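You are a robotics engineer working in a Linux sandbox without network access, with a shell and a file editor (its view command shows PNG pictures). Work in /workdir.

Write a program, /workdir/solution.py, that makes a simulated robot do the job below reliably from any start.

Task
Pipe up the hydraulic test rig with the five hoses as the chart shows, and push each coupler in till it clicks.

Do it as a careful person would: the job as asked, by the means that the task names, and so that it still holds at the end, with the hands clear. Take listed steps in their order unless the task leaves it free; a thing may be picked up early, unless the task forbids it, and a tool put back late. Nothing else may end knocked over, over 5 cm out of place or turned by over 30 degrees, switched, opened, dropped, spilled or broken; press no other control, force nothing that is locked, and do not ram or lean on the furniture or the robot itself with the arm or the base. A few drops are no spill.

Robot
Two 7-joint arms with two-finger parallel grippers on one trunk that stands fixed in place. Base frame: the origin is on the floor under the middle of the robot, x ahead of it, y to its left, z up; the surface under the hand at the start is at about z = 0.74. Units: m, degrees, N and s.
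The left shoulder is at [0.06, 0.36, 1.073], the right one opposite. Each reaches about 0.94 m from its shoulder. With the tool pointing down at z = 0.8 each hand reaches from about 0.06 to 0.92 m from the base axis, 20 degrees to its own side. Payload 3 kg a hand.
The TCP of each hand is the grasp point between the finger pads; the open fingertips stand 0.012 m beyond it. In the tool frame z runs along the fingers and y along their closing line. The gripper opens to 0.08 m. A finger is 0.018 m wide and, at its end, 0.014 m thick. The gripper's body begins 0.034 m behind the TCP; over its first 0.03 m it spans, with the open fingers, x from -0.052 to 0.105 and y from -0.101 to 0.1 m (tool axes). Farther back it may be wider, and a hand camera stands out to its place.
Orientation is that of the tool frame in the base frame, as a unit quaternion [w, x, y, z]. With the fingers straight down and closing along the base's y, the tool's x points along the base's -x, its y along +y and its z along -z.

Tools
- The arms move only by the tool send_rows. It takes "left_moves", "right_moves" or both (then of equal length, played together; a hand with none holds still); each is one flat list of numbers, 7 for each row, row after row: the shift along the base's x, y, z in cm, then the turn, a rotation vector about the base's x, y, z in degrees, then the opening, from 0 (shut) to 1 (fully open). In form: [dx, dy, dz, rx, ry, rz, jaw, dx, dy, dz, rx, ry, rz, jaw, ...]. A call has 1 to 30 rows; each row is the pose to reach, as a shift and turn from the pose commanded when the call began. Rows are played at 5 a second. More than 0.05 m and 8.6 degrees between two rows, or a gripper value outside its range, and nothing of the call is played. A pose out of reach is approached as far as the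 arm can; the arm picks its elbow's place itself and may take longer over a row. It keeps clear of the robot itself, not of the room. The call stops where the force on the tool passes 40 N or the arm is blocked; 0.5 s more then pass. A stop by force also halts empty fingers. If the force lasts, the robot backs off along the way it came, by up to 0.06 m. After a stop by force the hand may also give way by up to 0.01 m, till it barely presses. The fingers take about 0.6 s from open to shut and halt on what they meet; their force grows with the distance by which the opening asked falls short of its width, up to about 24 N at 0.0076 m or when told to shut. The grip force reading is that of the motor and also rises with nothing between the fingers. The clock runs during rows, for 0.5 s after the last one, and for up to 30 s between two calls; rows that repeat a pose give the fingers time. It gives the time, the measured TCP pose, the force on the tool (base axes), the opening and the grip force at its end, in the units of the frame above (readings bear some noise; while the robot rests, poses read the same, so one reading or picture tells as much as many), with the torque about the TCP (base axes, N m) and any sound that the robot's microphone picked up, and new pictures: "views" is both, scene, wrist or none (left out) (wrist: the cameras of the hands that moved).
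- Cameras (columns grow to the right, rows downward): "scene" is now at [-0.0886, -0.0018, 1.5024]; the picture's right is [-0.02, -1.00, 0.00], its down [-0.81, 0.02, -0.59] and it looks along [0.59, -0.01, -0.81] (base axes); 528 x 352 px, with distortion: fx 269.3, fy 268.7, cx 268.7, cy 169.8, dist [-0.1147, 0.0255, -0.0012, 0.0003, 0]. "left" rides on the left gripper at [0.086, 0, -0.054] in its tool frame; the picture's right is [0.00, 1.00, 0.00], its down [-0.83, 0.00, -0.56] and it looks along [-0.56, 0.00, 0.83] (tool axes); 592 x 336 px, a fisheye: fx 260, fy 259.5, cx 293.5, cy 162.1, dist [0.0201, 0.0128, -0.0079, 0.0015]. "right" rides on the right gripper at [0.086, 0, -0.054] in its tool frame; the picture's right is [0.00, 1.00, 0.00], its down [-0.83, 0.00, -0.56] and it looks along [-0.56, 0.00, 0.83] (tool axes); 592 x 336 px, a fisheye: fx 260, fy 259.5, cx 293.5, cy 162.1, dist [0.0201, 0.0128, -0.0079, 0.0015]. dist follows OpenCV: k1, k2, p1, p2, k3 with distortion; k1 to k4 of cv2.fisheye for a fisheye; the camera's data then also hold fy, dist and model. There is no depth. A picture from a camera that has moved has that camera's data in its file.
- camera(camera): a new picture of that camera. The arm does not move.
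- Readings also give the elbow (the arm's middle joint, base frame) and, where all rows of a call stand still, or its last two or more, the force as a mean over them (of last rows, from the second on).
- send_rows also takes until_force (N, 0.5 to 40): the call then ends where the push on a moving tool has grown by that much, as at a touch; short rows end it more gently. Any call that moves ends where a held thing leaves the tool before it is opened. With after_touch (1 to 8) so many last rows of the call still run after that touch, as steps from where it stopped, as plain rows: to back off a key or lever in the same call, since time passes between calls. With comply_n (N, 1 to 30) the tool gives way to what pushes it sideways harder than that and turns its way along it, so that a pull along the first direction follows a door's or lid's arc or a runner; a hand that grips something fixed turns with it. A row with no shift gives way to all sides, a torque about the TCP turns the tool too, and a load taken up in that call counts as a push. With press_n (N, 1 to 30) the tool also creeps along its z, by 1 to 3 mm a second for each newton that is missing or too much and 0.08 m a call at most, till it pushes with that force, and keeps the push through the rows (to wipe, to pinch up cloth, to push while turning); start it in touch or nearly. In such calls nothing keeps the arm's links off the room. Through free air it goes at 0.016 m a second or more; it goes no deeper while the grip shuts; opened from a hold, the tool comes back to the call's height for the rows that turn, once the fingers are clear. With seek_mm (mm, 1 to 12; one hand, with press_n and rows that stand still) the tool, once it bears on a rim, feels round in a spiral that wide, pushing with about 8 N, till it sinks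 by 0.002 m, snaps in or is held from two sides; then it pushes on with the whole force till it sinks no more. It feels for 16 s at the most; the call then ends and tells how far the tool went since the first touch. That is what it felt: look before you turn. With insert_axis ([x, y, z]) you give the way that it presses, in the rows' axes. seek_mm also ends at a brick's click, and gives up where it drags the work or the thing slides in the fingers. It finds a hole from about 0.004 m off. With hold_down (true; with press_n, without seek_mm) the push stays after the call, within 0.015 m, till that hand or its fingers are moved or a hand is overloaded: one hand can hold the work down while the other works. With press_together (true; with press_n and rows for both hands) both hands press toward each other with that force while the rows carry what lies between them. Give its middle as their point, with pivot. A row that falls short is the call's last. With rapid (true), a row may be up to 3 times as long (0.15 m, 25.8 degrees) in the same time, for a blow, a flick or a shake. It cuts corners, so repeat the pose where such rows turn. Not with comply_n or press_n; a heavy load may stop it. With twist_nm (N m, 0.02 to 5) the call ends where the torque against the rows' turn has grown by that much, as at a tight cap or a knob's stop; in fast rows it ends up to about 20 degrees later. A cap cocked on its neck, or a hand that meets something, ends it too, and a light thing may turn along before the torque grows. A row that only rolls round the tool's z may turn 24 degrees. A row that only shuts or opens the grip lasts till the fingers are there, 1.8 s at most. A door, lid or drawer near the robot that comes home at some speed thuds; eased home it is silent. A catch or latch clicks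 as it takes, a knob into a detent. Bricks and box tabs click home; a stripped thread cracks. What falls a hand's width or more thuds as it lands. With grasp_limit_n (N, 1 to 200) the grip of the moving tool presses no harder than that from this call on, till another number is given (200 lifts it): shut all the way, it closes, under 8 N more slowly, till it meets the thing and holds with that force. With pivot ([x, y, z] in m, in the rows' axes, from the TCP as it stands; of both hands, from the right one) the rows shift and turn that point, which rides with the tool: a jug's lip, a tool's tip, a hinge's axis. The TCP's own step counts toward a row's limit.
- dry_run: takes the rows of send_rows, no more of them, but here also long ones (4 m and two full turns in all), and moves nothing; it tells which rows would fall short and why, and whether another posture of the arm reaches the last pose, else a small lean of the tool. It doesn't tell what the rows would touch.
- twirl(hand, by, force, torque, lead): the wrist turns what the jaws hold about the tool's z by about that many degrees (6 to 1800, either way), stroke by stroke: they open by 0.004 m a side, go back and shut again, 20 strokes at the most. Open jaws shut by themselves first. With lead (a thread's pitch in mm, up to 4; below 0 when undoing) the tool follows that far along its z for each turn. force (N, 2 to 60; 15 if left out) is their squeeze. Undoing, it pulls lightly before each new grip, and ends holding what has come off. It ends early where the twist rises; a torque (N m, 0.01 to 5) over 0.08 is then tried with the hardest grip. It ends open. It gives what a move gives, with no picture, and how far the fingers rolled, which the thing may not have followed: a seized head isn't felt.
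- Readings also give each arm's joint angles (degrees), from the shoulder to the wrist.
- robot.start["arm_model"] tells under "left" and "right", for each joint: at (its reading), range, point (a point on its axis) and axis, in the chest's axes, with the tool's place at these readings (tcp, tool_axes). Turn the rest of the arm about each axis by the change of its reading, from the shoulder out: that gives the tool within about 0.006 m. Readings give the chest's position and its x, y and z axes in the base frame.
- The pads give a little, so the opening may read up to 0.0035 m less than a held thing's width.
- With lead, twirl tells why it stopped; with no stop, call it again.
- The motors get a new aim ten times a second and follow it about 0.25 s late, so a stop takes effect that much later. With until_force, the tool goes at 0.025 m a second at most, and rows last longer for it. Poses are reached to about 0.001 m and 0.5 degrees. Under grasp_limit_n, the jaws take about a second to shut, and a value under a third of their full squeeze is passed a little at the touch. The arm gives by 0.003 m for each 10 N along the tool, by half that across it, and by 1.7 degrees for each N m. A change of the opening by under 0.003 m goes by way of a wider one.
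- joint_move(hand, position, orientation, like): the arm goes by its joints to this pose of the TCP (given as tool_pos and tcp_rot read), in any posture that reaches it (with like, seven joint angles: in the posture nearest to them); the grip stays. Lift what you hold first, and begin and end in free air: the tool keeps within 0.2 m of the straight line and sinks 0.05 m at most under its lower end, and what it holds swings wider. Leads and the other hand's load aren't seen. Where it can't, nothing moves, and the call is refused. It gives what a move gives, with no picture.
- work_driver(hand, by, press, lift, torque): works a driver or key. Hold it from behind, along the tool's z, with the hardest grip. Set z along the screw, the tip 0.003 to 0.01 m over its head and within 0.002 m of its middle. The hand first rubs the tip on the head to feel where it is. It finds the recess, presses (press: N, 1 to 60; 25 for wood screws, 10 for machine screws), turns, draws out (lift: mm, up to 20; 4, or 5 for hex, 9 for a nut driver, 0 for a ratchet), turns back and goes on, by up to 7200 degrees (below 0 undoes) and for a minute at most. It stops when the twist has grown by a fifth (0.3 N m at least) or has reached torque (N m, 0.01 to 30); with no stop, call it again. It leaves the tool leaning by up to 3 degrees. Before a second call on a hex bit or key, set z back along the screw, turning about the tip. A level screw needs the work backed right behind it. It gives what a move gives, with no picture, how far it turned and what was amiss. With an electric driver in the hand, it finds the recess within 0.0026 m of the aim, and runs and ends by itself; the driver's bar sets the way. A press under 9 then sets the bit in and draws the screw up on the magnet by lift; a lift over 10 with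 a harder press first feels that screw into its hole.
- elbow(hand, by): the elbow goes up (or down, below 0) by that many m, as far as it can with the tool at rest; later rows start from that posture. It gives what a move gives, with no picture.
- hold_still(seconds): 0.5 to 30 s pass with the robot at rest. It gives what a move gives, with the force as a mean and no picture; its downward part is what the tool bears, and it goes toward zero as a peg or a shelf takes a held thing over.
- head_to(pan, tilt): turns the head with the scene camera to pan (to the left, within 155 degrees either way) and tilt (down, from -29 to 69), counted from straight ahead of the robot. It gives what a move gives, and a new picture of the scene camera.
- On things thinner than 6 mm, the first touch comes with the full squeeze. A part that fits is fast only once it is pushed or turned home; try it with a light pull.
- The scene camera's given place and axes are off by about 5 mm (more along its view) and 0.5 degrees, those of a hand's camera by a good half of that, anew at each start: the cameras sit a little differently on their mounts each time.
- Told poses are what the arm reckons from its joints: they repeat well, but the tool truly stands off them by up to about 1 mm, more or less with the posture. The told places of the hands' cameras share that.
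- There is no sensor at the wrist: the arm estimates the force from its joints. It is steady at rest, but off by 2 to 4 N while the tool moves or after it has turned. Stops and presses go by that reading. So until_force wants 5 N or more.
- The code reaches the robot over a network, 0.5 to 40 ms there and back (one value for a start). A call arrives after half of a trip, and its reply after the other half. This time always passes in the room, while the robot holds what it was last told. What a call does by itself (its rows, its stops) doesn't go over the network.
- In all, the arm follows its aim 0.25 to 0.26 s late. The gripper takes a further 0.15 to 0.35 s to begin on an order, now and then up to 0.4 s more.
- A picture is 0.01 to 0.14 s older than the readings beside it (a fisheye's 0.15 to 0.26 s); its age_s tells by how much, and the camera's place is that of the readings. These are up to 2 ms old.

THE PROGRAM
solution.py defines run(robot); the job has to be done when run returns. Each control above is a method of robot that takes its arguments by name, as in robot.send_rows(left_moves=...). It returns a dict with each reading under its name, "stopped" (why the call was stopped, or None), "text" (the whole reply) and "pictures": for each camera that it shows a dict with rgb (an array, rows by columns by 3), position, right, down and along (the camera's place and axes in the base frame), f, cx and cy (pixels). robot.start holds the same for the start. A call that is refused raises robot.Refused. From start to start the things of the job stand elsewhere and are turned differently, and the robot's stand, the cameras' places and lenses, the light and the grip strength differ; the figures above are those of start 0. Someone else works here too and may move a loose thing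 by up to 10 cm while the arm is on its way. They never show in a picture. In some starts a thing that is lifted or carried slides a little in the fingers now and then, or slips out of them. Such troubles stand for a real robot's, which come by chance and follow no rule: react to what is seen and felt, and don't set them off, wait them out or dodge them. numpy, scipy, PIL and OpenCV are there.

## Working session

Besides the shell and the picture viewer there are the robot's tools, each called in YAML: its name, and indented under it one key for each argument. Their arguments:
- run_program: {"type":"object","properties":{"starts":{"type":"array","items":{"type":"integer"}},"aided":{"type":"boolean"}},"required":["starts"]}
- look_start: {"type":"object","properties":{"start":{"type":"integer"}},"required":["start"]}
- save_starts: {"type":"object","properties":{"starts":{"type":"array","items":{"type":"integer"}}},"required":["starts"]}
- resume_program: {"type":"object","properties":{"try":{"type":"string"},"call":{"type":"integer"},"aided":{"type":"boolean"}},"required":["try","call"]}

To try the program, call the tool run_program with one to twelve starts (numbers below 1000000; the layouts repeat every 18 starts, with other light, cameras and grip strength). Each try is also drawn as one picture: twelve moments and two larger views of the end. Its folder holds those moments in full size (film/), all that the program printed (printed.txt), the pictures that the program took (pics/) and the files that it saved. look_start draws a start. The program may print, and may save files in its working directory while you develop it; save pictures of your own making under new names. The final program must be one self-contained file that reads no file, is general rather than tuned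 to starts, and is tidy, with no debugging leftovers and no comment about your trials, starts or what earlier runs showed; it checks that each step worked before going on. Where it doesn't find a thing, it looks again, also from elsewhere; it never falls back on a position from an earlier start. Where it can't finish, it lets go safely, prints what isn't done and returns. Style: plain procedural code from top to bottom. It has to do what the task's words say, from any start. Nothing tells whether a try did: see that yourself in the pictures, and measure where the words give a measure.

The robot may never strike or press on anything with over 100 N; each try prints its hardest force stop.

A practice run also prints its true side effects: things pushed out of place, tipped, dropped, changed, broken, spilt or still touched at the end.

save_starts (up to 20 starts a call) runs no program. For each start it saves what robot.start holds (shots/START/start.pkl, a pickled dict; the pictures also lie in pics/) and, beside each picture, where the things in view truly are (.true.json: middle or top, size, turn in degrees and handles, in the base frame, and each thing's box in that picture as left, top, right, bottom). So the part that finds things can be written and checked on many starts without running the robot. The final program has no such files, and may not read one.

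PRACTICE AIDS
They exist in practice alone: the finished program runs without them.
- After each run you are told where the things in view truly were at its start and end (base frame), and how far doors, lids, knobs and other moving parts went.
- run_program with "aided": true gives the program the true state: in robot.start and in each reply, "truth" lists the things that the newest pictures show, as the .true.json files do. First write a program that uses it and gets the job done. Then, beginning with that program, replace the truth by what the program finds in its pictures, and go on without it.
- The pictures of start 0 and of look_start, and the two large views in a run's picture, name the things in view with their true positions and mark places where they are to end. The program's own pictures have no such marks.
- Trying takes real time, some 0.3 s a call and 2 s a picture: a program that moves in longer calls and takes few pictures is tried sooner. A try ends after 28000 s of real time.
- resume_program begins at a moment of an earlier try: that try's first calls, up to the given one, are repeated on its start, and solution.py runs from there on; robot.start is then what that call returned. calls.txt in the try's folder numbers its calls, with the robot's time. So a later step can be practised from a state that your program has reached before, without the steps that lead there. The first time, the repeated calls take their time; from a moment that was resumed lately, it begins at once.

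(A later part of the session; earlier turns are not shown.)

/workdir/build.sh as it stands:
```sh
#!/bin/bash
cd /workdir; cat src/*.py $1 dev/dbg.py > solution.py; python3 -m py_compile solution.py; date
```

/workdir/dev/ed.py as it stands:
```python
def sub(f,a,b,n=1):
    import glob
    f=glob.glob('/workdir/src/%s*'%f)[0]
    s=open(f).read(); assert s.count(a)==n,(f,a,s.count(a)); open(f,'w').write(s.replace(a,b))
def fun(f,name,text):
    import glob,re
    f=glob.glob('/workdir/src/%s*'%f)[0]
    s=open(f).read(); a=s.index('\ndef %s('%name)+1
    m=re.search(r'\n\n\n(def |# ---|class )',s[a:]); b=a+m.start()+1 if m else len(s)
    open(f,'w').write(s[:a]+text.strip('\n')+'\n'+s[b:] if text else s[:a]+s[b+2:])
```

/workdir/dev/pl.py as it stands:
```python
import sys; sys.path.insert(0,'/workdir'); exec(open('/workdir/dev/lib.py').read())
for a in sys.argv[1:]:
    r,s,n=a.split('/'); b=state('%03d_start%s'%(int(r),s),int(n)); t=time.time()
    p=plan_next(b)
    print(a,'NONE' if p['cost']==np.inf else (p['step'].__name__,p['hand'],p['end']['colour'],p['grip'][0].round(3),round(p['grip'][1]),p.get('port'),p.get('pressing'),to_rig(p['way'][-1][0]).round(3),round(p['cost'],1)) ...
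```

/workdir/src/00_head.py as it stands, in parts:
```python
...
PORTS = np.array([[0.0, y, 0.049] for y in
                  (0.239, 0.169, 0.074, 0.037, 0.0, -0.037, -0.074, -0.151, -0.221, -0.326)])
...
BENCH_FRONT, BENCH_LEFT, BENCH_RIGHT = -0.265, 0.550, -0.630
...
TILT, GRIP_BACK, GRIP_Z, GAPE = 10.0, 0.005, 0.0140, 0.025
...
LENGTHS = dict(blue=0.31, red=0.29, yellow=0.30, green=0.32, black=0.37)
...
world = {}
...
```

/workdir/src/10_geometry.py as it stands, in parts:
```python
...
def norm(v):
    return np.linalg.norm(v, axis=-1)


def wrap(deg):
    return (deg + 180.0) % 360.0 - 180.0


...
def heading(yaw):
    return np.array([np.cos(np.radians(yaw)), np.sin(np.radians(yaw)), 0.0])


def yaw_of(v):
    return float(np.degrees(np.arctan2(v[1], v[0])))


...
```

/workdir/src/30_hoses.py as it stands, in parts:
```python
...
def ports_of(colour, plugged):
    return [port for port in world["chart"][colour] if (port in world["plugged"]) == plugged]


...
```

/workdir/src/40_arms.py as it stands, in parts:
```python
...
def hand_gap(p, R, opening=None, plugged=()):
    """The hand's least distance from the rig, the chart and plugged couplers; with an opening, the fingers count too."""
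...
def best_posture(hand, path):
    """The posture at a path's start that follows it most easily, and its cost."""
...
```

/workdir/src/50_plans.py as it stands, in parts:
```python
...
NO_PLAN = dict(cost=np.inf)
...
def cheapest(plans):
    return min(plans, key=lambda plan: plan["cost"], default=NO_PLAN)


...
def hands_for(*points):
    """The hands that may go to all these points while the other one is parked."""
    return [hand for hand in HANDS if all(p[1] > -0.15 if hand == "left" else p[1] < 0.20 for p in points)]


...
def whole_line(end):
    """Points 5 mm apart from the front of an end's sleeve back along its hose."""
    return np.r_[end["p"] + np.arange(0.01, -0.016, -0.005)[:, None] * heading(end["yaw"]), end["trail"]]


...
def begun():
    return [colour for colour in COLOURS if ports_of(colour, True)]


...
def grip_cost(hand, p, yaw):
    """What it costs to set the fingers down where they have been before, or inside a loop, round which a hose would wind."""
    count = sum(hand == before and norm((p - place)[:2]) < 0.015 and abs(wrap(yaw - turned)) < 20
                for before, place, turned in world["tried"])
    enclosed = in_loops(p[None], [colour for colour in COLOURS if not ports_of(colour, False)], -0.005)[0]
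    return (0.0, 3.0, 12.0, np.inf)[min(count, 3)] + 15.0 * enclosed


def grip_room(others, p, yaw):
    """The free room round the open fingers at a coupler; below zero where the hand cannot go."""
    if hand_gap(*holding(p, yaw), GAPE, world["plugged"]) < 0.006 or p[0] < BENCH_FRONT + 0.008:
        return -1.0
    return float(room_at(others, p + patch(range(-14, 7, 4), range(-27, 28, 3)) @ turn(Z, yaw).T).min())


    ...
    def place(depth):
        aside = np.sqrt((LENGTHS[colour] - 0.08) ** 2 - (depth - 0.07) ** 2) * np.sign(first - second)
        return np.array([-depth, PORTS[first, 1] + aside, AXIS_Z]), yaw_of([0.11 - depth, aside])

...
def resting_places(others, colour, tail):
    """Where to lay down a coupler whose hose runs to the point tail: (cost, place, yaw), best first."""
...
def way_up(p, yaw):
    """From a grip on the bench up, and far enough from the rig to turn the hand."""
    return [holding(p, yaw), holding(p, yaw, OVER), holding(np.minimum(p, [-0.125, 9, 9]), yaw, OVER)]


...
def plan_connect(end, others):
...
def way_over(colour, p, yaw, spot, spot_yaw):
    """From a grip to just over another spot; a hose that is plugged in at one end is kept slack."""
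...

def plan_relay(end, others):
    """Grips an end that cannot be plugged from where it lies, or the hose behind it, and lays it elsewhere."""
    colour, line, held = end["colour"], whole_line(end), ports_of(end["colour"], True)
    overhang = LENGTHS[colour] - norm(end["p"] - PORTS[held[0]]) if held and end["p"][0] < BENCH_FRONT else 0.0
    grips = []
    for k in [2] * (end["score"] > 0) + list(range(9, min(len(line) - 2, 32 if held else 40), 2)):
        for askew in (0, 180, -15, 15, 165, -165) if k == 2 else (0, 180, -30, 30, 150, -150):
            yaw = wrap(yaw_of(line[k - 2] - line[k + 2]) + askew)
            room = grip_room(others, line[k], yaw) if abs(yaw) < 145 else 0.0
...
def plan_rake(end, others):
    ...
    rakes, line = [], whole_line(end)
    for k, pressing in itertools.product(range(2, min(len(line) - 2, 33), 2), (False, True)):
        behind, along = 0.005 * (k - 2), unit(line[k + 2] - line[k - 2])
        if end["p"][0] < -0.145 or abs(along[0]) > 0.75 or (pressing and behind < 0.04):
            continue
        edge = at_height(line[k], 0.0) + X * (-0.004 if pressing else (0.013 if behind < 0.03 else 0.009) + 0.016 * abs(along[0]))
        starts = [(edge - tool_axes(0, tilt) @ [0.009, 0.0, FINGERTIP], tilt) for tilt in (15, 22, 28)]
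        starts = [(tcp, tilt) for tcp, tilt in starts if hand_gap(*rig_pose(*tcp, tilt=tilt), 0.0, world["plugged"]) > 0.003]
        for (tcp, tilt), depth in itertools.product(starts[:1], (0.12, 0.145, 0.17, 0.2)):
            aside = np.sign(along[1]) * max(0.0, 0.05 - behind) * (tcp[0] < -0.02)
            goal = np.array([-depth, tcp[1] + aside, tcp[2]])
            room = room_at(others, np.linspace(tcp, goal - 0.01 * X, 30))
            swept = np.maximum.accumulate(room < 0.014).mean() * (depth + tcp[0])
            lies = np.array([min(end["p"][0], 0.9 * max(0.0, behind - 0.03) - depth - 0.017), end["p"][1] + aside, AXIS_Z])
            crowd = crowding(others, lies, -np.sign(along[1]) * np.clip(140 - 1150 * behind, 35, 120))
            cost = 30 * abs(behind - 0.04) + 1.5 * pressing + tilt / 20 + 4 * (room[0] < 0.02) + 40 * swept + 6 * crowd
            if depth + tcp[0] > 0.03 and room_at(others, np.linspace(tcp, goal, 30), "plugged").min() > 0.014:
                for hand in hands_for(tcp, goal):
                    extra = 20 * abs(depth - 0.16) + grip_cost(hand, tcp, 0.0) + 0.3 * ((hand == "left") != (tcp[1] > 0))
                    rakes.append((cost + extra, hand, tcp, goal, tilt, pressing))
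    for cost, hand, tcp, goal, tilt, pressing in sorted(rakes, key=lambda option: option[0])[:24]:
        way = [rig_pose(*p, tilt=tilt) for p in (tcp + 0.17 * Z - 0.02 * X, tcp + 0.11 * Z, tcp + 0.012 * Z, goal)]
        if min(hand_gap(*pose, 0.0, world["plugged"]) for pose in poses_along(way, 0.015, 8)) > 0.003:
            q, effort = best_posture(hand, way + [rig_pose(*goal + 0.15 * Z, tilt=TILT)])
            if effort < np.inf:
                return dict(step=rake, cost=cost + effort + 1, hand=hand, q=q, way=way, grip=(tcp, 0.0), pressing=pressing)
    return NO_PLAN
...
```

View /workdir/tmp/a.png

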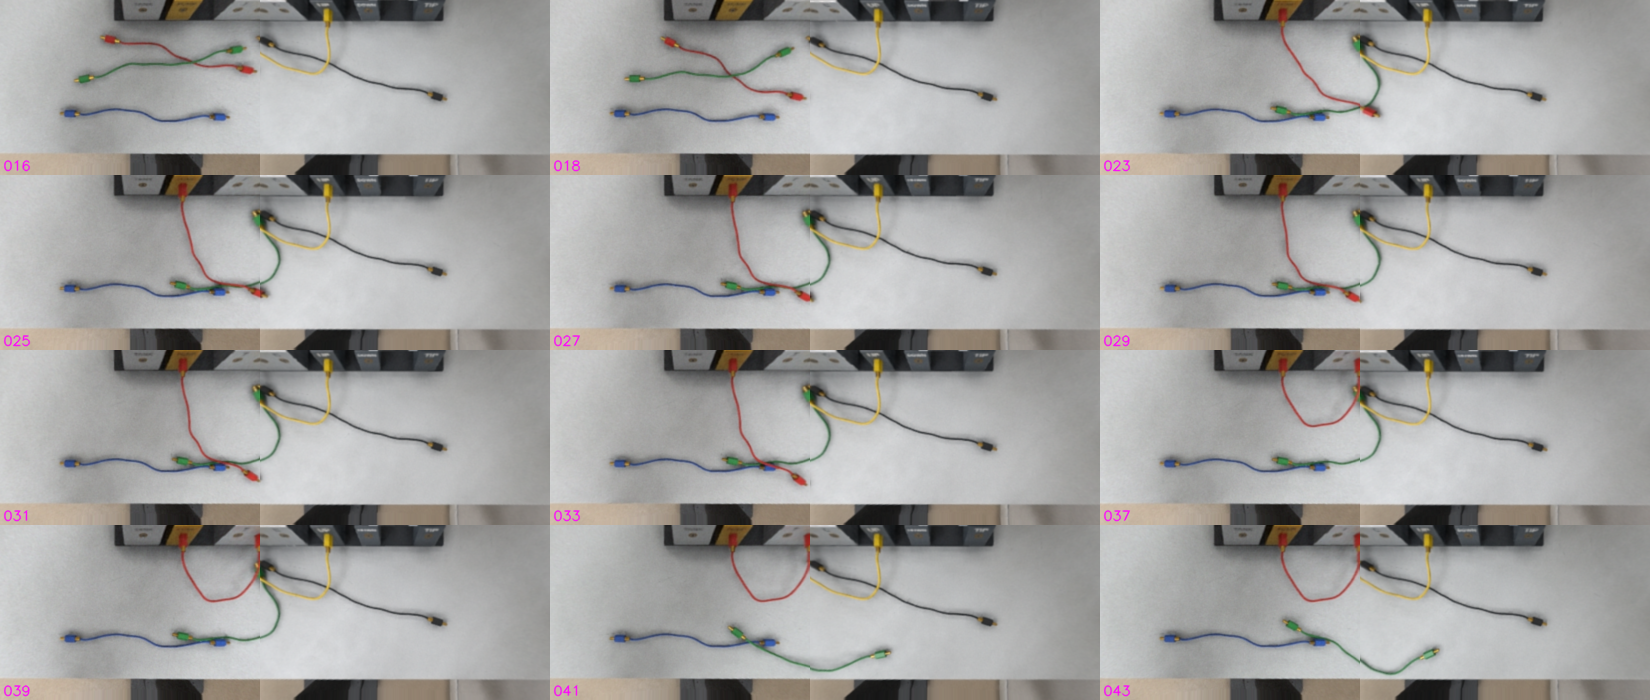

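```bash
cd /workdir && cat > tmp/e.py <<'EOF'
exec(open('/workdir/dev/ed.py').read())
fun('50','plan_relay','''
def relay_grips(end, others):
    """Where the fingers fit round an end's sleeve or the hose behind it: (cost, hand, index on its line, yaw, askew)."""
    grips, line = [], whole_line(end)
    for k in [0, 2] * (end["score"] > 0) + list(range(9, min(len(line) - 2, 32 if end["colour"] in begun() else 40), 2)):
        slant = 15 if k <= 2 else 30
        for askew in (0, 180, -slant, slant, 180 - slant, slant - 180):
            yaw = wrap(yaw_of(line[max(k - 2, 0)] - line[k + 2]) + askew)
            room = grip_room(others, line[k], yaw) if abs(yaw) < 145 else 0.0
            for hand in hands_for(line[k]) if room > 0.003 else ():
                cost = (0.15 * k or 1.5) + abs(yaw) / 200 + (askew % 180 > 0) + 0.01 / room + grip_cost(hand, line[k], yaw)
                grips.append((cost, hand, k, yaw, askew))
    return sorted(grips)


def plan_relay(end, others):
    """Grips an end that cannot be plugged from where it lies, or the hose behind it, and lays it elsewhere."""
    colour, line, held = end["colour"], whole_line(end), ports_of(end["colour"], True)
    overhang = LENGTHS[colour] - norm(end["p"] - PORTS[held[0]]) if held and end["p"][0] < BENCH_FRONT else 0.0
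    places, usable, best = resting_places(others, colour, line[-1]), {}, NO_PLAN
    for first_cost, hand, k, yaw, askew in relay_grips(end, others)[:60]:
        if first_cost + places[0][0] + 3 >= best["cost"] or best_posture(hand, way_up(line[k], yaw))[1] == np.inf:
            continue
        for cost, goal, goal_yaw in [place for place in places if hand in hands_for(place[1])][:3]:
            behind = 0.005 * (k - 2) + max(overhang, 0.0)
            spot = goal - (behind if held else min(behind, 0.1)) * heading(goal_yaw)
            way = way_over(colour, line[k], yaw, spot, goal_yaw + askew)
            if tuple(goal) not in usable:
                usable[tuple(goal)] = plan_connect(dict(end, p=goal, yaw=goal_yaw, score=1, under=False), others)["cost"]
            in_vain = np.clip(behind / 0.08, 0, 1) * max(0.0, 1 - norm(spot - line[k]) / 0.06)
            cost += first_cost + min(usable[tuple(goal)] / 2, 25.0) + 14 * in_vain
            if cost + 1 < best["cost"] and hand in hands_for(spot) and hand_gap(*way[-1], GAPE, world["plugged"]) > 0.006:
                q, effort = best_posture(hand, way)
                best = cheapest([best, dict(step=relay, cost=cost + effort, hand=hand, q=q, way=way[2 if held else 1:],
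                                            grip=(line[k], yaw), tail=line[-1])])
    return best
''')
sub('50','(0.12, 0.145, 0.17, 0.2))','(0.08, 0.12, 0.145, 0.17, 0.2))')
sub('50','''            if depth + tcp[0] > 0.03 and''','''            cost += 20 * abs(depth - 0.16) + 10 * (depth < 0.1)
            if depth + tcp[0] > 0.03 and''')
sub('50','extra = 20 * abs(depth - 0.16) + grip_cost','extra = grip_cost')
EOF
python3 tmp/e.py; python3 dev/pl.py 22/32/61 22/32/12 22/30/23 22/30/25 22/30/37 19/8/47 | cut -c1-170; ./build.sh
```

```text
22/32/61 ('relay', 'left', 'red', array([0.023, 0.332, 0.006]), -96, None, None, array([-0.16 ,  0.305,  0.029]), np.float64(9.1)) 3s
22/32/12 ('connect', 'right', 'green', array([-0.2  ,  0.187,  0.006]), 111, 8, None, array([-0.085, -0.223,  0.106]), np.float64(6.5)) 1s
22/30/23 ('relay', 'left', 'red', array([-0.187, -0.027,  0.006]), 63, None, None, array([-0.229,  0.01 ,  0.029]), np.float64(2.1)) 1s
22/30/25 ('relay', 'left', 'red', array([-0.199, -0.006,  0.006]), 51, None, None, array([-0.23 ,  0.011,  0.029]), np.float64(3.0)) 1s
22/30/37 ('rake', 'right', 'green', array([-0.139, -0.024,  0.014]), 0, None, False, array([-0.2  , -0.024,  0.014]), np.float64(10.4)) 14s
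19/8/47 NONE 1s
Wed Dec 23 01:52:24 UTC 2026
```

run_program:
  starts: [36,37,38,39,40,41,42,43,44]

```text
start 36: the program ran to its end; ended at 586 s after 305 calls; force stops 0; side effects: none; picture: runs/023_start36/film.png
truly, at the start (base frame, m): blue hose middle [0.301, 0.231, 0.744]; blue hose coupler middle [0.307, 0.381, 0.746], turned 51.0 degrees; blue hose coupler middle [0.295, 0.081, 0.746], turned 55.0 degrees; red hose middle [0.456, 0.225, 0.749]; red hose coupler middle [0.451, 0.366, 0.746], turned 53.0 degrees; red hose coupler middle [0.465, 0.086, 0.746], turned -51.0 degrees; yellow hose middle [0.413, -0.227, 0.744]; yellow hose coupler middle [0.378, -0.086, 0.746], turned 74.0 degrees; yellow hose coupler middle [0.447, -0.368, 0.746], turned 65.0 degrees; green hose middle [0.483, 0.307, 0.744]; green hose coupler middle [0.511, 0.459, 0.746], turned 35.0 degrees; green hose coupler middle [0.454, 0.155, 0.746], turned -17.0 degrees; black hose middle [0.302, -0.221, 0.744]; black hose coupler middle [0.332, -0.044, 0.746], turned 52.0 degrees; black hose coupler middle [0.271, -0.398, 0.746], turned 86.0 degrees; hose chart middle [0.761, 0.026, 0.873], turned -96.0 degrees
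truly, at the end (base frame, m): blue hose middle [0.43, 0.207, 0.779]; blue hose coupler middle [0.5, 0.13, 0.79], turned 178.0 degrees; blue hose coupler middle [0.5, 0.295, 0.79], turned 136.0 degrees; red hose middle [0.434, 0.17, 0.779]; red hose coupler middle [0.501, 0.093, 0.79], turned 90.0 degrees; red hose coupler middle [0.5, 0.225, 0.79], turned 91.0 degrees; yellow hose middle [0.432, -0.028, 0.78]; yellow hose coupler middle [0.501, 0.056, 0.79], turned -89.0 degrees; yellow hose coupler middle [0.499, -0.095, 0.79], turned 63.0 degrees; green hose middle [0.432, -0.079, 0.778]; green hose coupler middle [0.501, 0.019, 0.79], turned -93.0 degrees; green hose coupler middle [0.5, -0.165, 0.789], turned -126.0 degrees; black hose middle [0.435, -0.147, 0.775]; black hose coupler middle [0.501, -0.27, 0.79], turned 90.0 degrees; black hose coupler middle [0.501, -0.018, 0.79], turned 90.0 degrees; hose chart middle [0.761, 0.026, 0.873], turned -96.0 degrees
Trying anew: the red coupler does not hold in PUMP
All ten couplers are in.

start 37: the program ran to its end; ended at 596 s after 355 calls; force stops 0; side effects: none; picture: runs/023_start37/film.png
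truly, at the start (base frame, m): blue hose middle [0.415, 0.152, 0.744]; blue hose coupler middle [0.438, 0.301, 0.746], turned 44.0 degrees; blue hose coupler middle [0.393, 0.004, 0.746], turned 49.0 degrees; red hose middle [0.616, 0.316, 0.747]; red hose coupler middle [0.675, 0.444, 0.746], turned 5.0 degrees; red hose coupler middle [0.577, 0.183, 0.746], turned 119.0 degrees; yellow hose middle [0.509, -0.212, 0.745]; yellow hose coupler middle [0.431, -0.093, 0.746], turned 18.0 degrees; yellow hose coupler middle [0.556, -0.349, 0.746], turned 169.0 degrees; green hose middle [0.538, 0.246, 0.744]; green hose coupler middle [0.53, 0.4, 0.746], turned 51.0 degrees; green hose coupler middle [0.546, 0.091, 0.746], turned 89.0 degrees; black hose middle [0.493, -0.168, 0.744]; black hose coupler middle [0.503, 0.011, 0.746], turned 67.0 degrees; black hose coupler middle [0.48, -0.348, 0.746], turned 82.0 degrees; hose chart middle [0.899, 0.105, 0.873], turned -90.0 degrees
truly, at the end (base frame, m): blue hose middle [0.531, 0.207, 0.776]; blue hose coupler middle [0.6, 0.295, 0.79], turned 4.0 degrees; blue hose coupler middle [0.6, 0.13, 0.79], turned -93.0 degrees; red hose middle [0.529, 0.162, 0.787]; red hose coupler middle [0.6, 0.225, 0.79], turned 90.0 degrees; red hose coupler middle [0.6, 0.093, 0.79], turned 90.0 degrees; yellow hose middle [0.532, -0.027, 0.778]; yellow hose coupler middle [0.601, -0.095, 0.79], turned -92.0 degrees; yellow hose coupler middle [0.6, 0.056, 0.79], turned -106.0 degrees; green hose middle [0.531, -0.08, 0.783]; green hose coupler middle [0.6, -0.165, 0.79], turned -92.0 degrees; green hose coupler middle [0.6, 0.019, 0.79], turned 110.0 degrees; black hose middle [0.534, -0.147, 0.776]; black hose coupler middle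 [0.601, -0.018, 0.79], turned -89.0 degrees; black hose coupler middle [0.601, -0.27, 0.79], turned -89.0 degrees
Trying anew: the blue coupler has slid in the fingers
Trying anew: the left hand: stopped in row 8 (left hand): the held thing left the tool
Trying anew: the right hand: stopped in row 9 (right hand): the held thing left the tool
All ten couplers are in.

start 38: the program ran to its end; ended at 500 s after 292 calls; force stops 0; side effects: none; picture: runs/023_start38/film.png
truly, at the start (base frame, m): blue hose middle [0.435, 0.142, 0.744]; blue hose coupler middle [0.455, 0.291, 0.746], turned 41.0 degrees; blue hose coupler middle [0.424, -0.006, 0.746], turned 60.0 degrees; red hose middle [0.616, 0.225, 0.744]; red hose coupler middle [0.623, 0.365, 0.746], turned 40.0 degrees; red hose coupler middle [0.609, 0.086, 0.746], turned 53.0 degrees; yellow hose middle [0.479, -0.058, 0.744]; yellow hose coupler middle [0.449, 0.085, 0.746], turned 89.0 degrees; yellow hose coupler middle [0.523, -0.196, 0.746], turned 120.0 degrees; green hose middle [0.604, 0.348, 0.744]; green hose coupler middle [0.615, 0.503, 0.746], turned 44.0 degrees; green hose coupler middle [0.593, 0.194, 0.746], turned 82.0 degrees; black hose middle [0.576, -0.119, 0.744]; black hose coupler middle [0.54, 0.057, 0.746], turned 73.0 degrees; black hose coupler middle [0.611, -0.296, 0.746], turned 107.0 degrees
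truly, at the end (base frame, m): blue hose middle [0.58, 0.259, 0.777]; blue hose coupler middle [0.65, 0.18, 0.79], turned 89.0 degrees; blue hose coupler middle [0.649, 0.345, 0.789], turned 94.0 degrees; red hose middle [0.581, 0.202, 0.777]; red hose coupler middle [0.65, 0.143, 0.79], turned 75.0 degrees; red hose coupler middle [0.649, 0.275, 0.79], turned -51.0 degrees; yellow hose middle [0.582, 0.023, 0.779]; yellow hose coupler middle [0.65, -0.045, 0.79], turned -164.0 degrees; yellow hose coupler middle [0.65, 0.106, 0.79], turned 7.0 degrees; green hose middle [0.582, -0.028, 0.78]; green hose coupler middle [0.65, -0.115, 0.79], turned 103.0 degrees; green hose coupler middle [0.651, 0.069, 0.79], turned -93.0 degrees; black hose middle [0.583, -0.095, 0.777]; black hose coupler middle [0.651, 0.032, 0.79], turned 12.0 degrees; black hose coupler middle [0.65, -0.22, 0.79], turned -87.0 degrees; hose chart middle [0.942, 0.002, 0.873], turned -87.0 degrees
Trying anew: the right hand: stopped in row 7 (right hand): the held thing left the tool
All ten couplers are in.

start 39: the program ran to its end; ended at 495 s after 279 calls; force stops 0; side effects: none; picture: runs/023_start39/film.png
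truly, at the start (base frame, m): blue hose middle [0.556, 0.169, 0.744]; blue hose coupler middle [0.533, 0.318, 0.746], turned 67.0 degrees; blue hose coupler middle [0.581, 0.021, 0.746], turned 61.0 degrees; red hose middle [0.661, 0.253, 0.744]; red hose coupler middle [0.643, 0.392, 0.746], turned 51.0 degrees; red hose coupler middle [0.679, 0.114, 0.746], turned 64.0 degrees; yellow hose middle [0.533, -0.043, 0.744]; yellow hose coupler middle [0.516, 0.101, 0.746], turned 67.0 degrees; yellow hose coupler middle [0.551, -0.187, 0.746], turned 59.0 degrees; green hose middle [0.56, 0.265, 0.744]; green hose coupler middle [0.523, 0.416, 0.746], turned 65.0 degrees; green hose coupler middle [0.596, 0.114, 0.746], turned 94.0 degrees; black hose middle [0.571, -0.227, 0.744]; black hose coupler middle [0.578, -0.047, 0.746], turned 63.0 degrees; black hose coupler middle [0.564, -0.407, 0.746], turned 94.0 degrees
truly, at the end (base frame, m): blue hose middle [0.631, 0.254, 0.787]; blue hose coupler middle [0.7, 0.345, 0.79], turned -78.0 degrees; blue hose coupler middle [0.701, 0.18, 0.79], turned -106.0 degrees; red hose middle [0.632, 0.203, 0.774]; red hose coupler middle [0.7, 0.274, 0.79], turned -8.0 degrees; red hose coupler middle [0.701, 0.143, 0.79], turned 161.0 degrees; yellow hose middle [0.631, 0.022, 0.78]; yellow hose coupler middle [0.7, -0.045, 0.79], turned 103.0 degrees; yellow hose coupler middle [0.7, 0.106, 0.79], turned 89.0 degrees; green hose middle [0.632, -0.029, 0.782]; green hose coupler middle [0.7, 0.069, 0.79], turned 161.0 degrees; green hose coupler middle [0.701, -0.115, 0.79], turned 27.0 degrees; black hose middle [0.633, -0.098, 0.78]; black hose coupler middle [0.701, 0.032, 0.79], turned -91.0 degrees; black hose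 coupler middle [0.7, -0.22, 0.79], turned -88.0 degrees; hose chart middle [0.989, 0.006, 0.873], turned -80.0 degrees
All ten couplers are in.

start 40: the program ran to its end; ended at 609 s after 321 calls; force stops 0; side effects: none; picture: runs/023_start40/film.png
truly, at the start (base frame, m): blue hose middle [0.379, 0.343, 0.744]; blue hose coupler middle [0.4, 0.491, 0.746], turned 7.0 degrees; blue hose coupler middle [0.357, 0.195, 0.746], turned 138.0 degrees; red hose middle [0.525, 0.261, 0.744]; red hose coupler middle [0.528, 0.401, 0.746], turned 42.0 degrees; red hose coupler middle [0.523, 0.121, 0.746], turned 55.0 degrees; yellow hose middle [0.517, -0.086, 0.744]; yellow hose coupler middle [0.5, 0.058, 0.746], turned 67.0 degrees; yellow hose coupler middle [0.534, -0.23, 0.746], turned 58.0 degrees; green hose middle [0.391, 0.222, 0.744]; green hose coupler middle [0.335, 0.363, 0.747], turned -55.0 degrees; green hose coupler middle [0.419, 0.069, 0.746], turned 26.0 degrees; black hose middle [0.424, -0.178, 0.744]; black hose coupler middle [0.422, 0.002, 0.746], turned 63.0 degrees; black hose coupler middle [0.426, -0.358, 0.746], turned 96.0 degrees; hose chart middle [0.816, 0.067, 0.873], turned -92.0 degrees
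truly, at the end (base frame, m): blue hose middle [0.48, 0.258, 0.778]; blue hose coupler middle [0.55, 0.18, 0.79], turned -94.0 degrees; blue hose coupler middle [0.55, 0.345, 0.79], turned 22.0 degrees; red hose middle [0.485, 0.2, 0.773]; red hose coupler middle [0.551, 0.275, 0.79], turned -178.0 degrees; red hose coupler middle [0.551, 0.143, 0.79], turned -86.0 degrees; yellow hose middle [0.48, 0.032, 0.786]; yellow hose coupler middle [0.551, 0.106, 0.79], turned -91.0 degrees; yellow hose coupler middle [0.55, -0.045, 0.79], turned -90.0 degrees; green hose middle [0.482, -0.029, 0.777]; green hose coupler middle [0.551, 0.069, 0.79], turned -30.0 degrees; green hose coupler middle [0.55, -0.115, 0.79], turned -102.0 degrees; black hose middle [0.483, -0.098, 0.78]; black hose coupler middle [0.551, 0.032, 0.79], turned -90.0 degrees; black hose coupler middle [0.55, -0.22, 0.79], turned -88.0 degrees; hose chart middle [0.816, 0.067, 0.873], turned -92.0 degrees
All ten couplers are in.

start 41: the program ran to its end; ended at 664 s after 376 calls; force stops 0; side effects: none; picture: runs/023_start41/film.png
truly, at the start (base frame, m): blue hose middle [0.406, 0.181, 0.744]; blue hose coupler middle [0.407, 0.331, 0.746], turned 53.0 degrees; blue hose coupler middle [0.406, 0.031, 0.746], turned 57.0 degrees; red hose middle [0.547, 0.216, 0.744]; red hose coupler middle [0.516, 0.353, 0.746], turned 104.0 degrees; red hose coupler middle [0.578, 0.078, 0.746], turned 116.0 degrees; yellow hose middle [0.566, -0.158, 0.744]; yellow hose coupler middle [0.557, -0.013, 0.746], turned 64.0 degrees; yellow hose coupler middle [0.575, -0.302, 0.746], turned 55.0 degrees; green hose middle [0.547, 0.201, 0.745]; green hose coupler middle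 [0.587, 0.349, 0.746], turned 151.0 degrees; green hose coupler middle [0.485, 0.059, 0.746], turned -22.0 degrees; black hose middle [0.456, -0.288, 0.744]; black hose coupler middle [0.43, -0.11, 0.746], turned 70.0 degrees; black hose coupler middle [0.482, -0.467, 0.746], turned 104.0 degrees; hose chart middle [0.886, -0.106, 0.873], turned -80.0 degrees
truly, at the end (base frame, m): blue hose middle [0.532, 0.161, 0.775]; blue hose coupler middle [0.6, 0.245, 0.79], turned 90.0 degrees; blue hose coupler middle [0.601, 0.08, 0.79], turned 90.0 degrees; red hose middle [0.53, 0.105, 0.779]; red hose coupler middle [0.6, 0.175, 0.79], turned -89.0 degrees; red hose coupler middle [0.6, 0.043, 0.79], turned -90.0 degrees; yellow hose middle [0.532, -0.078, 0.781]; yellow hose coupler middle [0.6, -0.145, 0.79], turned 174.0 degrees; yellow hose coupler middle [0.6, 0.006, 0.79], turned 89.0 degrees; green hose middle [0.531, -0.129, 0.783]; green hose coupler middle [0.601, -0.031, 0.79], turned -90.0 degrees; green hose coupler middle [0.6, -0.215, 0.79], turned -88.0 degrees; black hose middle [0.533, -0.197, 0.779]; black hose coupler middle [0.601, -0.068, 0.79], turned -91.0 degrees; black hose coupler middle [0.6, -0.32, 0.79], turned -89.0 degrees; hose chart middle [0.886, -0.106, 0.873], turned -80.0 degrees
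Trying anew: the blue coupler has slid in the fingers
Trying anew: the fingers came down on something
Trying anew: the fingers came down on something
Trying anew: the fingers came down on something
Trying anew: the fingers came down on something
All ten couplers are in.

start 42: the program ran to its end; ended at 455 s after 271 calls; force stops 0; side effects: none; picture: runs/023_start42/film.png
truly, at the start (base frame, m): blue hose middle [0.415, 0.248, 0.744]; blue hose coupler middle [0.414, 0.398, 0.746], turned 54.0 degrees; blue hose coupler middle [0.417, 0.098, 0.746], turned 58.0 degrees; red hose middle [0.647, 0.291, 0.746]; red hose coupler middle [0.71, 0.417, 0.746], turned -31.0 degrees; red hose coupler middle [0.607, 0.157, 0.746], turned 125.0 degrees; yellow hose middle [0.559, -0.122, 0.744]; yellow hose coupler middle [0.608, 0.014, 0.746], turned 41.0 degrees; yellow hose coupler middle [0.509, -0.258, 0.746], turned 31.0 degrees; green hose middle [0.507, 0.219, 0.744]; green hose coupler middle [0.486, 0.373, 0.746], turned 56.0 degrees; green hose coupler middle [0.529, 0.066, 0.746], turned 94.0 degrees; black hose middle [0.466, -0.232, 0.744]; black hose coupler middle [0.433, -0.055, 0.746], turned 72.0 degrees; black hose coupler middle [0.498, -0.409, 0.746], turned 106.0 degrees; hose chart middle [0.908, -0.11, 0.873], turned -96.0 degrees
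truly, at the end (base frame, m): blue hose middle [0.58, 0.207, 0.778]; blue hose coupler middle [0.65, 0.13, 0.79], turned 92.0 degrees; blue hose coupler middle [0.65, 0.295, 0.789], turned 95.0 degrees; red hose middle [0.579, 0.157, 0.792]; red hose coupler middle [0.65, 0.225, 0.79], turned 90.0 degrees; red hose coupler middle [0.65, 0.093, 0.79], turned 90.0 degrees; yellow hose middle [0.583, -0.028, 0.778]; yellow hose coupler middle [0.65, 0.056, 0.79], turned -85.0 degrees; yellow hose coupler middle [0.65, -0.095, 0.79], turned 90.0 degrees; green hose middle [0.583, -0.079, 0.777]; green hose coupler middle [0.651, 0.019, 0.79], turned -89.0 degrees; green hose coupler middle [0.65, -0.165, 0.79], turned -100.0 degrees; black hose middle [0.583, -0.146, 0.779]; black hose coupler middle [0.65, -0.018, 0.79], turned -90.0 degrees; black hose coupler middle [0.651, -0.27, 0.79], turned -90.0 degrees; hose chart middle [0.908, -0.11, 0.873], turned -96.0 degrees
All ten couplers are in.

start 43: the program ran to its end; ended at 524 s after 298 calls; force stops 0; side effects: none; picture: runs/023_start43/film.png
truly, at the start (base frame, m): blue hose middle [0.418, 0.336, 0.744]; blue hose coupler middle [0.401, 0.485, 0.746], turned 60.0 degrees; blue hose coupler middle [0.436, 0.187, 0.746], turned 64.0 degrees; red hose middle [0.545, 0.254, 0.744]; red hose coupler middle [0.539, 0.394, 0.746], turned 45.0 degrees; red hose coupler middle [0.55, 0.114, 0.746], turned 58.0 degrees; yellow hose middle [0.535, -0.163, 0.744]; yellow hose coupler middle [0.574, -0.023, 0.746], turned 120.0 degrees; yellow hose coupler middle [0.496, -0.302, 0.747], turned 40.0 degrees; green hose middle [0.489, 0.174, 0.744]; green hose coupler middle [0.495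, 0.329, 0.746], turned 46.0 degrees; green hose coupler middle [0.484, 0.02, 0.746], turned 84.0 degrees; black hose middle [0.462, -0.22, 0.743]; black hose coupler middle [0.399, -0.051, 0.746], turned 92.0 degrees; black hose coupler middle [0.525, -0.389, 0.747], turned 115.0 degrees
truly, at the end (base frame, m): blue hose middle [0.53, 0.257, 0.779]; blue hose coupler middle [0.6, 0.18, 0.79], turned 24.0 degrees; blue hose coupler middle [0.6, 0.345, 0.79], turned 107.0 degrees; red hose middle [0.531, 0.204, 0.776]; red hose coupler middle [0.599, 0.275, 0.79], turned -87.0 degrees; red hose coupler middle [0.6, 0.143, 0.79], turned -91.0 degrees; yellow hose middle [0.532, 0.021, 0.784]; yellow hose coupler middle [0.6, 0.106, 0.79], turned -92.0 degrees; yellow hose coupler middle [0.601, -0.045, 0.79], turned 70.0 degrees; green hose middle [0.532, -0.03, 0.778]; green hose coupler middle [0.6, 0.069, 0.79], turned -91.0 degrees; green hose coupler middle [0.6, -0.115, 0.79], turned 98.0 degrees; black hose middle [0.533, -0.097, 0.778]; black hose coupler middle [0.6, -0.22, 0.79], turned 90.0 degrees; black hose coupler middle [0.601, 0.032, 0.79], turned 90.0 degrees; hose chart middle [0.86, 0.016, 0.873], turned -92.0 degrees
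All ten couplers are in.

start 44: the program ran to its end; ended at 589 s after 339 calls; force stops 0; side effects: none; picture: runs/023_start44/film.png
truly, at the start (base frame, m): blue hose middle [0.362, 0.321, 0.744]; blue hose coupler middle [0.361, 0.471, 0.746], turned 53.0 degrees; blue hose coupler middle [0.363, 0.171, 0.746], turned 58.0 degrees; red hose middle [0.501, 0.283, 0.744]; red hose coupler middle [0.505, 0.423, 0.746], turned -41.0 degrees; red hose coupler middle [0.496, 0.143, 0.746], turned 44.0 degrees; yellow hose middle [0.479, -0.176, 0.744]; yellow hose coupler middle [0.475, -0.031, 0.746], turned 62.0 degrees; yellow hose coupler middle [0.483, -0.321, 0.746], turned 53.0 degrees; green hose middle [0.507, 0.383, 0.744]; green hose coupler middle [0.502, 0.538, 0.746], turned 65.0 degrees; green hose coupler middle [0.513, 0.229, 0.747], turned -84.0 degrees; black hose middle [0.37, -0.072, 0.744]; black hose coupler middle [0.347, 0.106, 0.746], turned 69.0 degrees; black hose coupler middle [0.393, -0.251, 0.746], turned 103.0 degrees; hose chart middle [0.821, -0.03, 0.873], turned -86.0 degrees
truly, at the end (base frame, m): blue hose middle [0.481, 0.258, 0.777]; blue hose coupler middle [0.55, 0.18, 0.79], turned -22.0 degrees; blue hose coupler middle [0.55, 0.345, 0.79], turned 92.0 degrees; red hose middle [0.48, 0.215, 0.785]; red hose coupler middle [0.55, 0.143, 0.79], turned -90.0 degrees; red hose coupler middle [0.551, 0.275, 0.79], turned -90.0 degrees; yellow hose middle [0.483, 0.022, 0.777]; yellow hose coupler middle [0.551, 0.106, 0.79], turned 85.0 degrees; yellow hose coupler middle [0.55, -0.045, 0.79], turned 13.0 degrees; green hose middle [0.482, -0.019, 0.784]; green hose coupler middle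 [0.55, -0.115, 0.79], turned 90.0 degrees; green hose coupler middle [0.551, 0.069, 0.79], turned 90.0 degrees; black hose middle [0.484, -0.097, 0.774]; black hose coupler middle [0.55, -0.22, 0.79], turned 89.0 degrees; black hose coupler middle [0.55, 0.032, 0.79], turned 91.0 degrees; hose chart middle [0.821, -0.03, 0.873], turned -86.0 degrees
Trying anew: the green coupler does not lie where it did
Trying anew: the green coupler does not lie where it did
All ten couplers are in.
```

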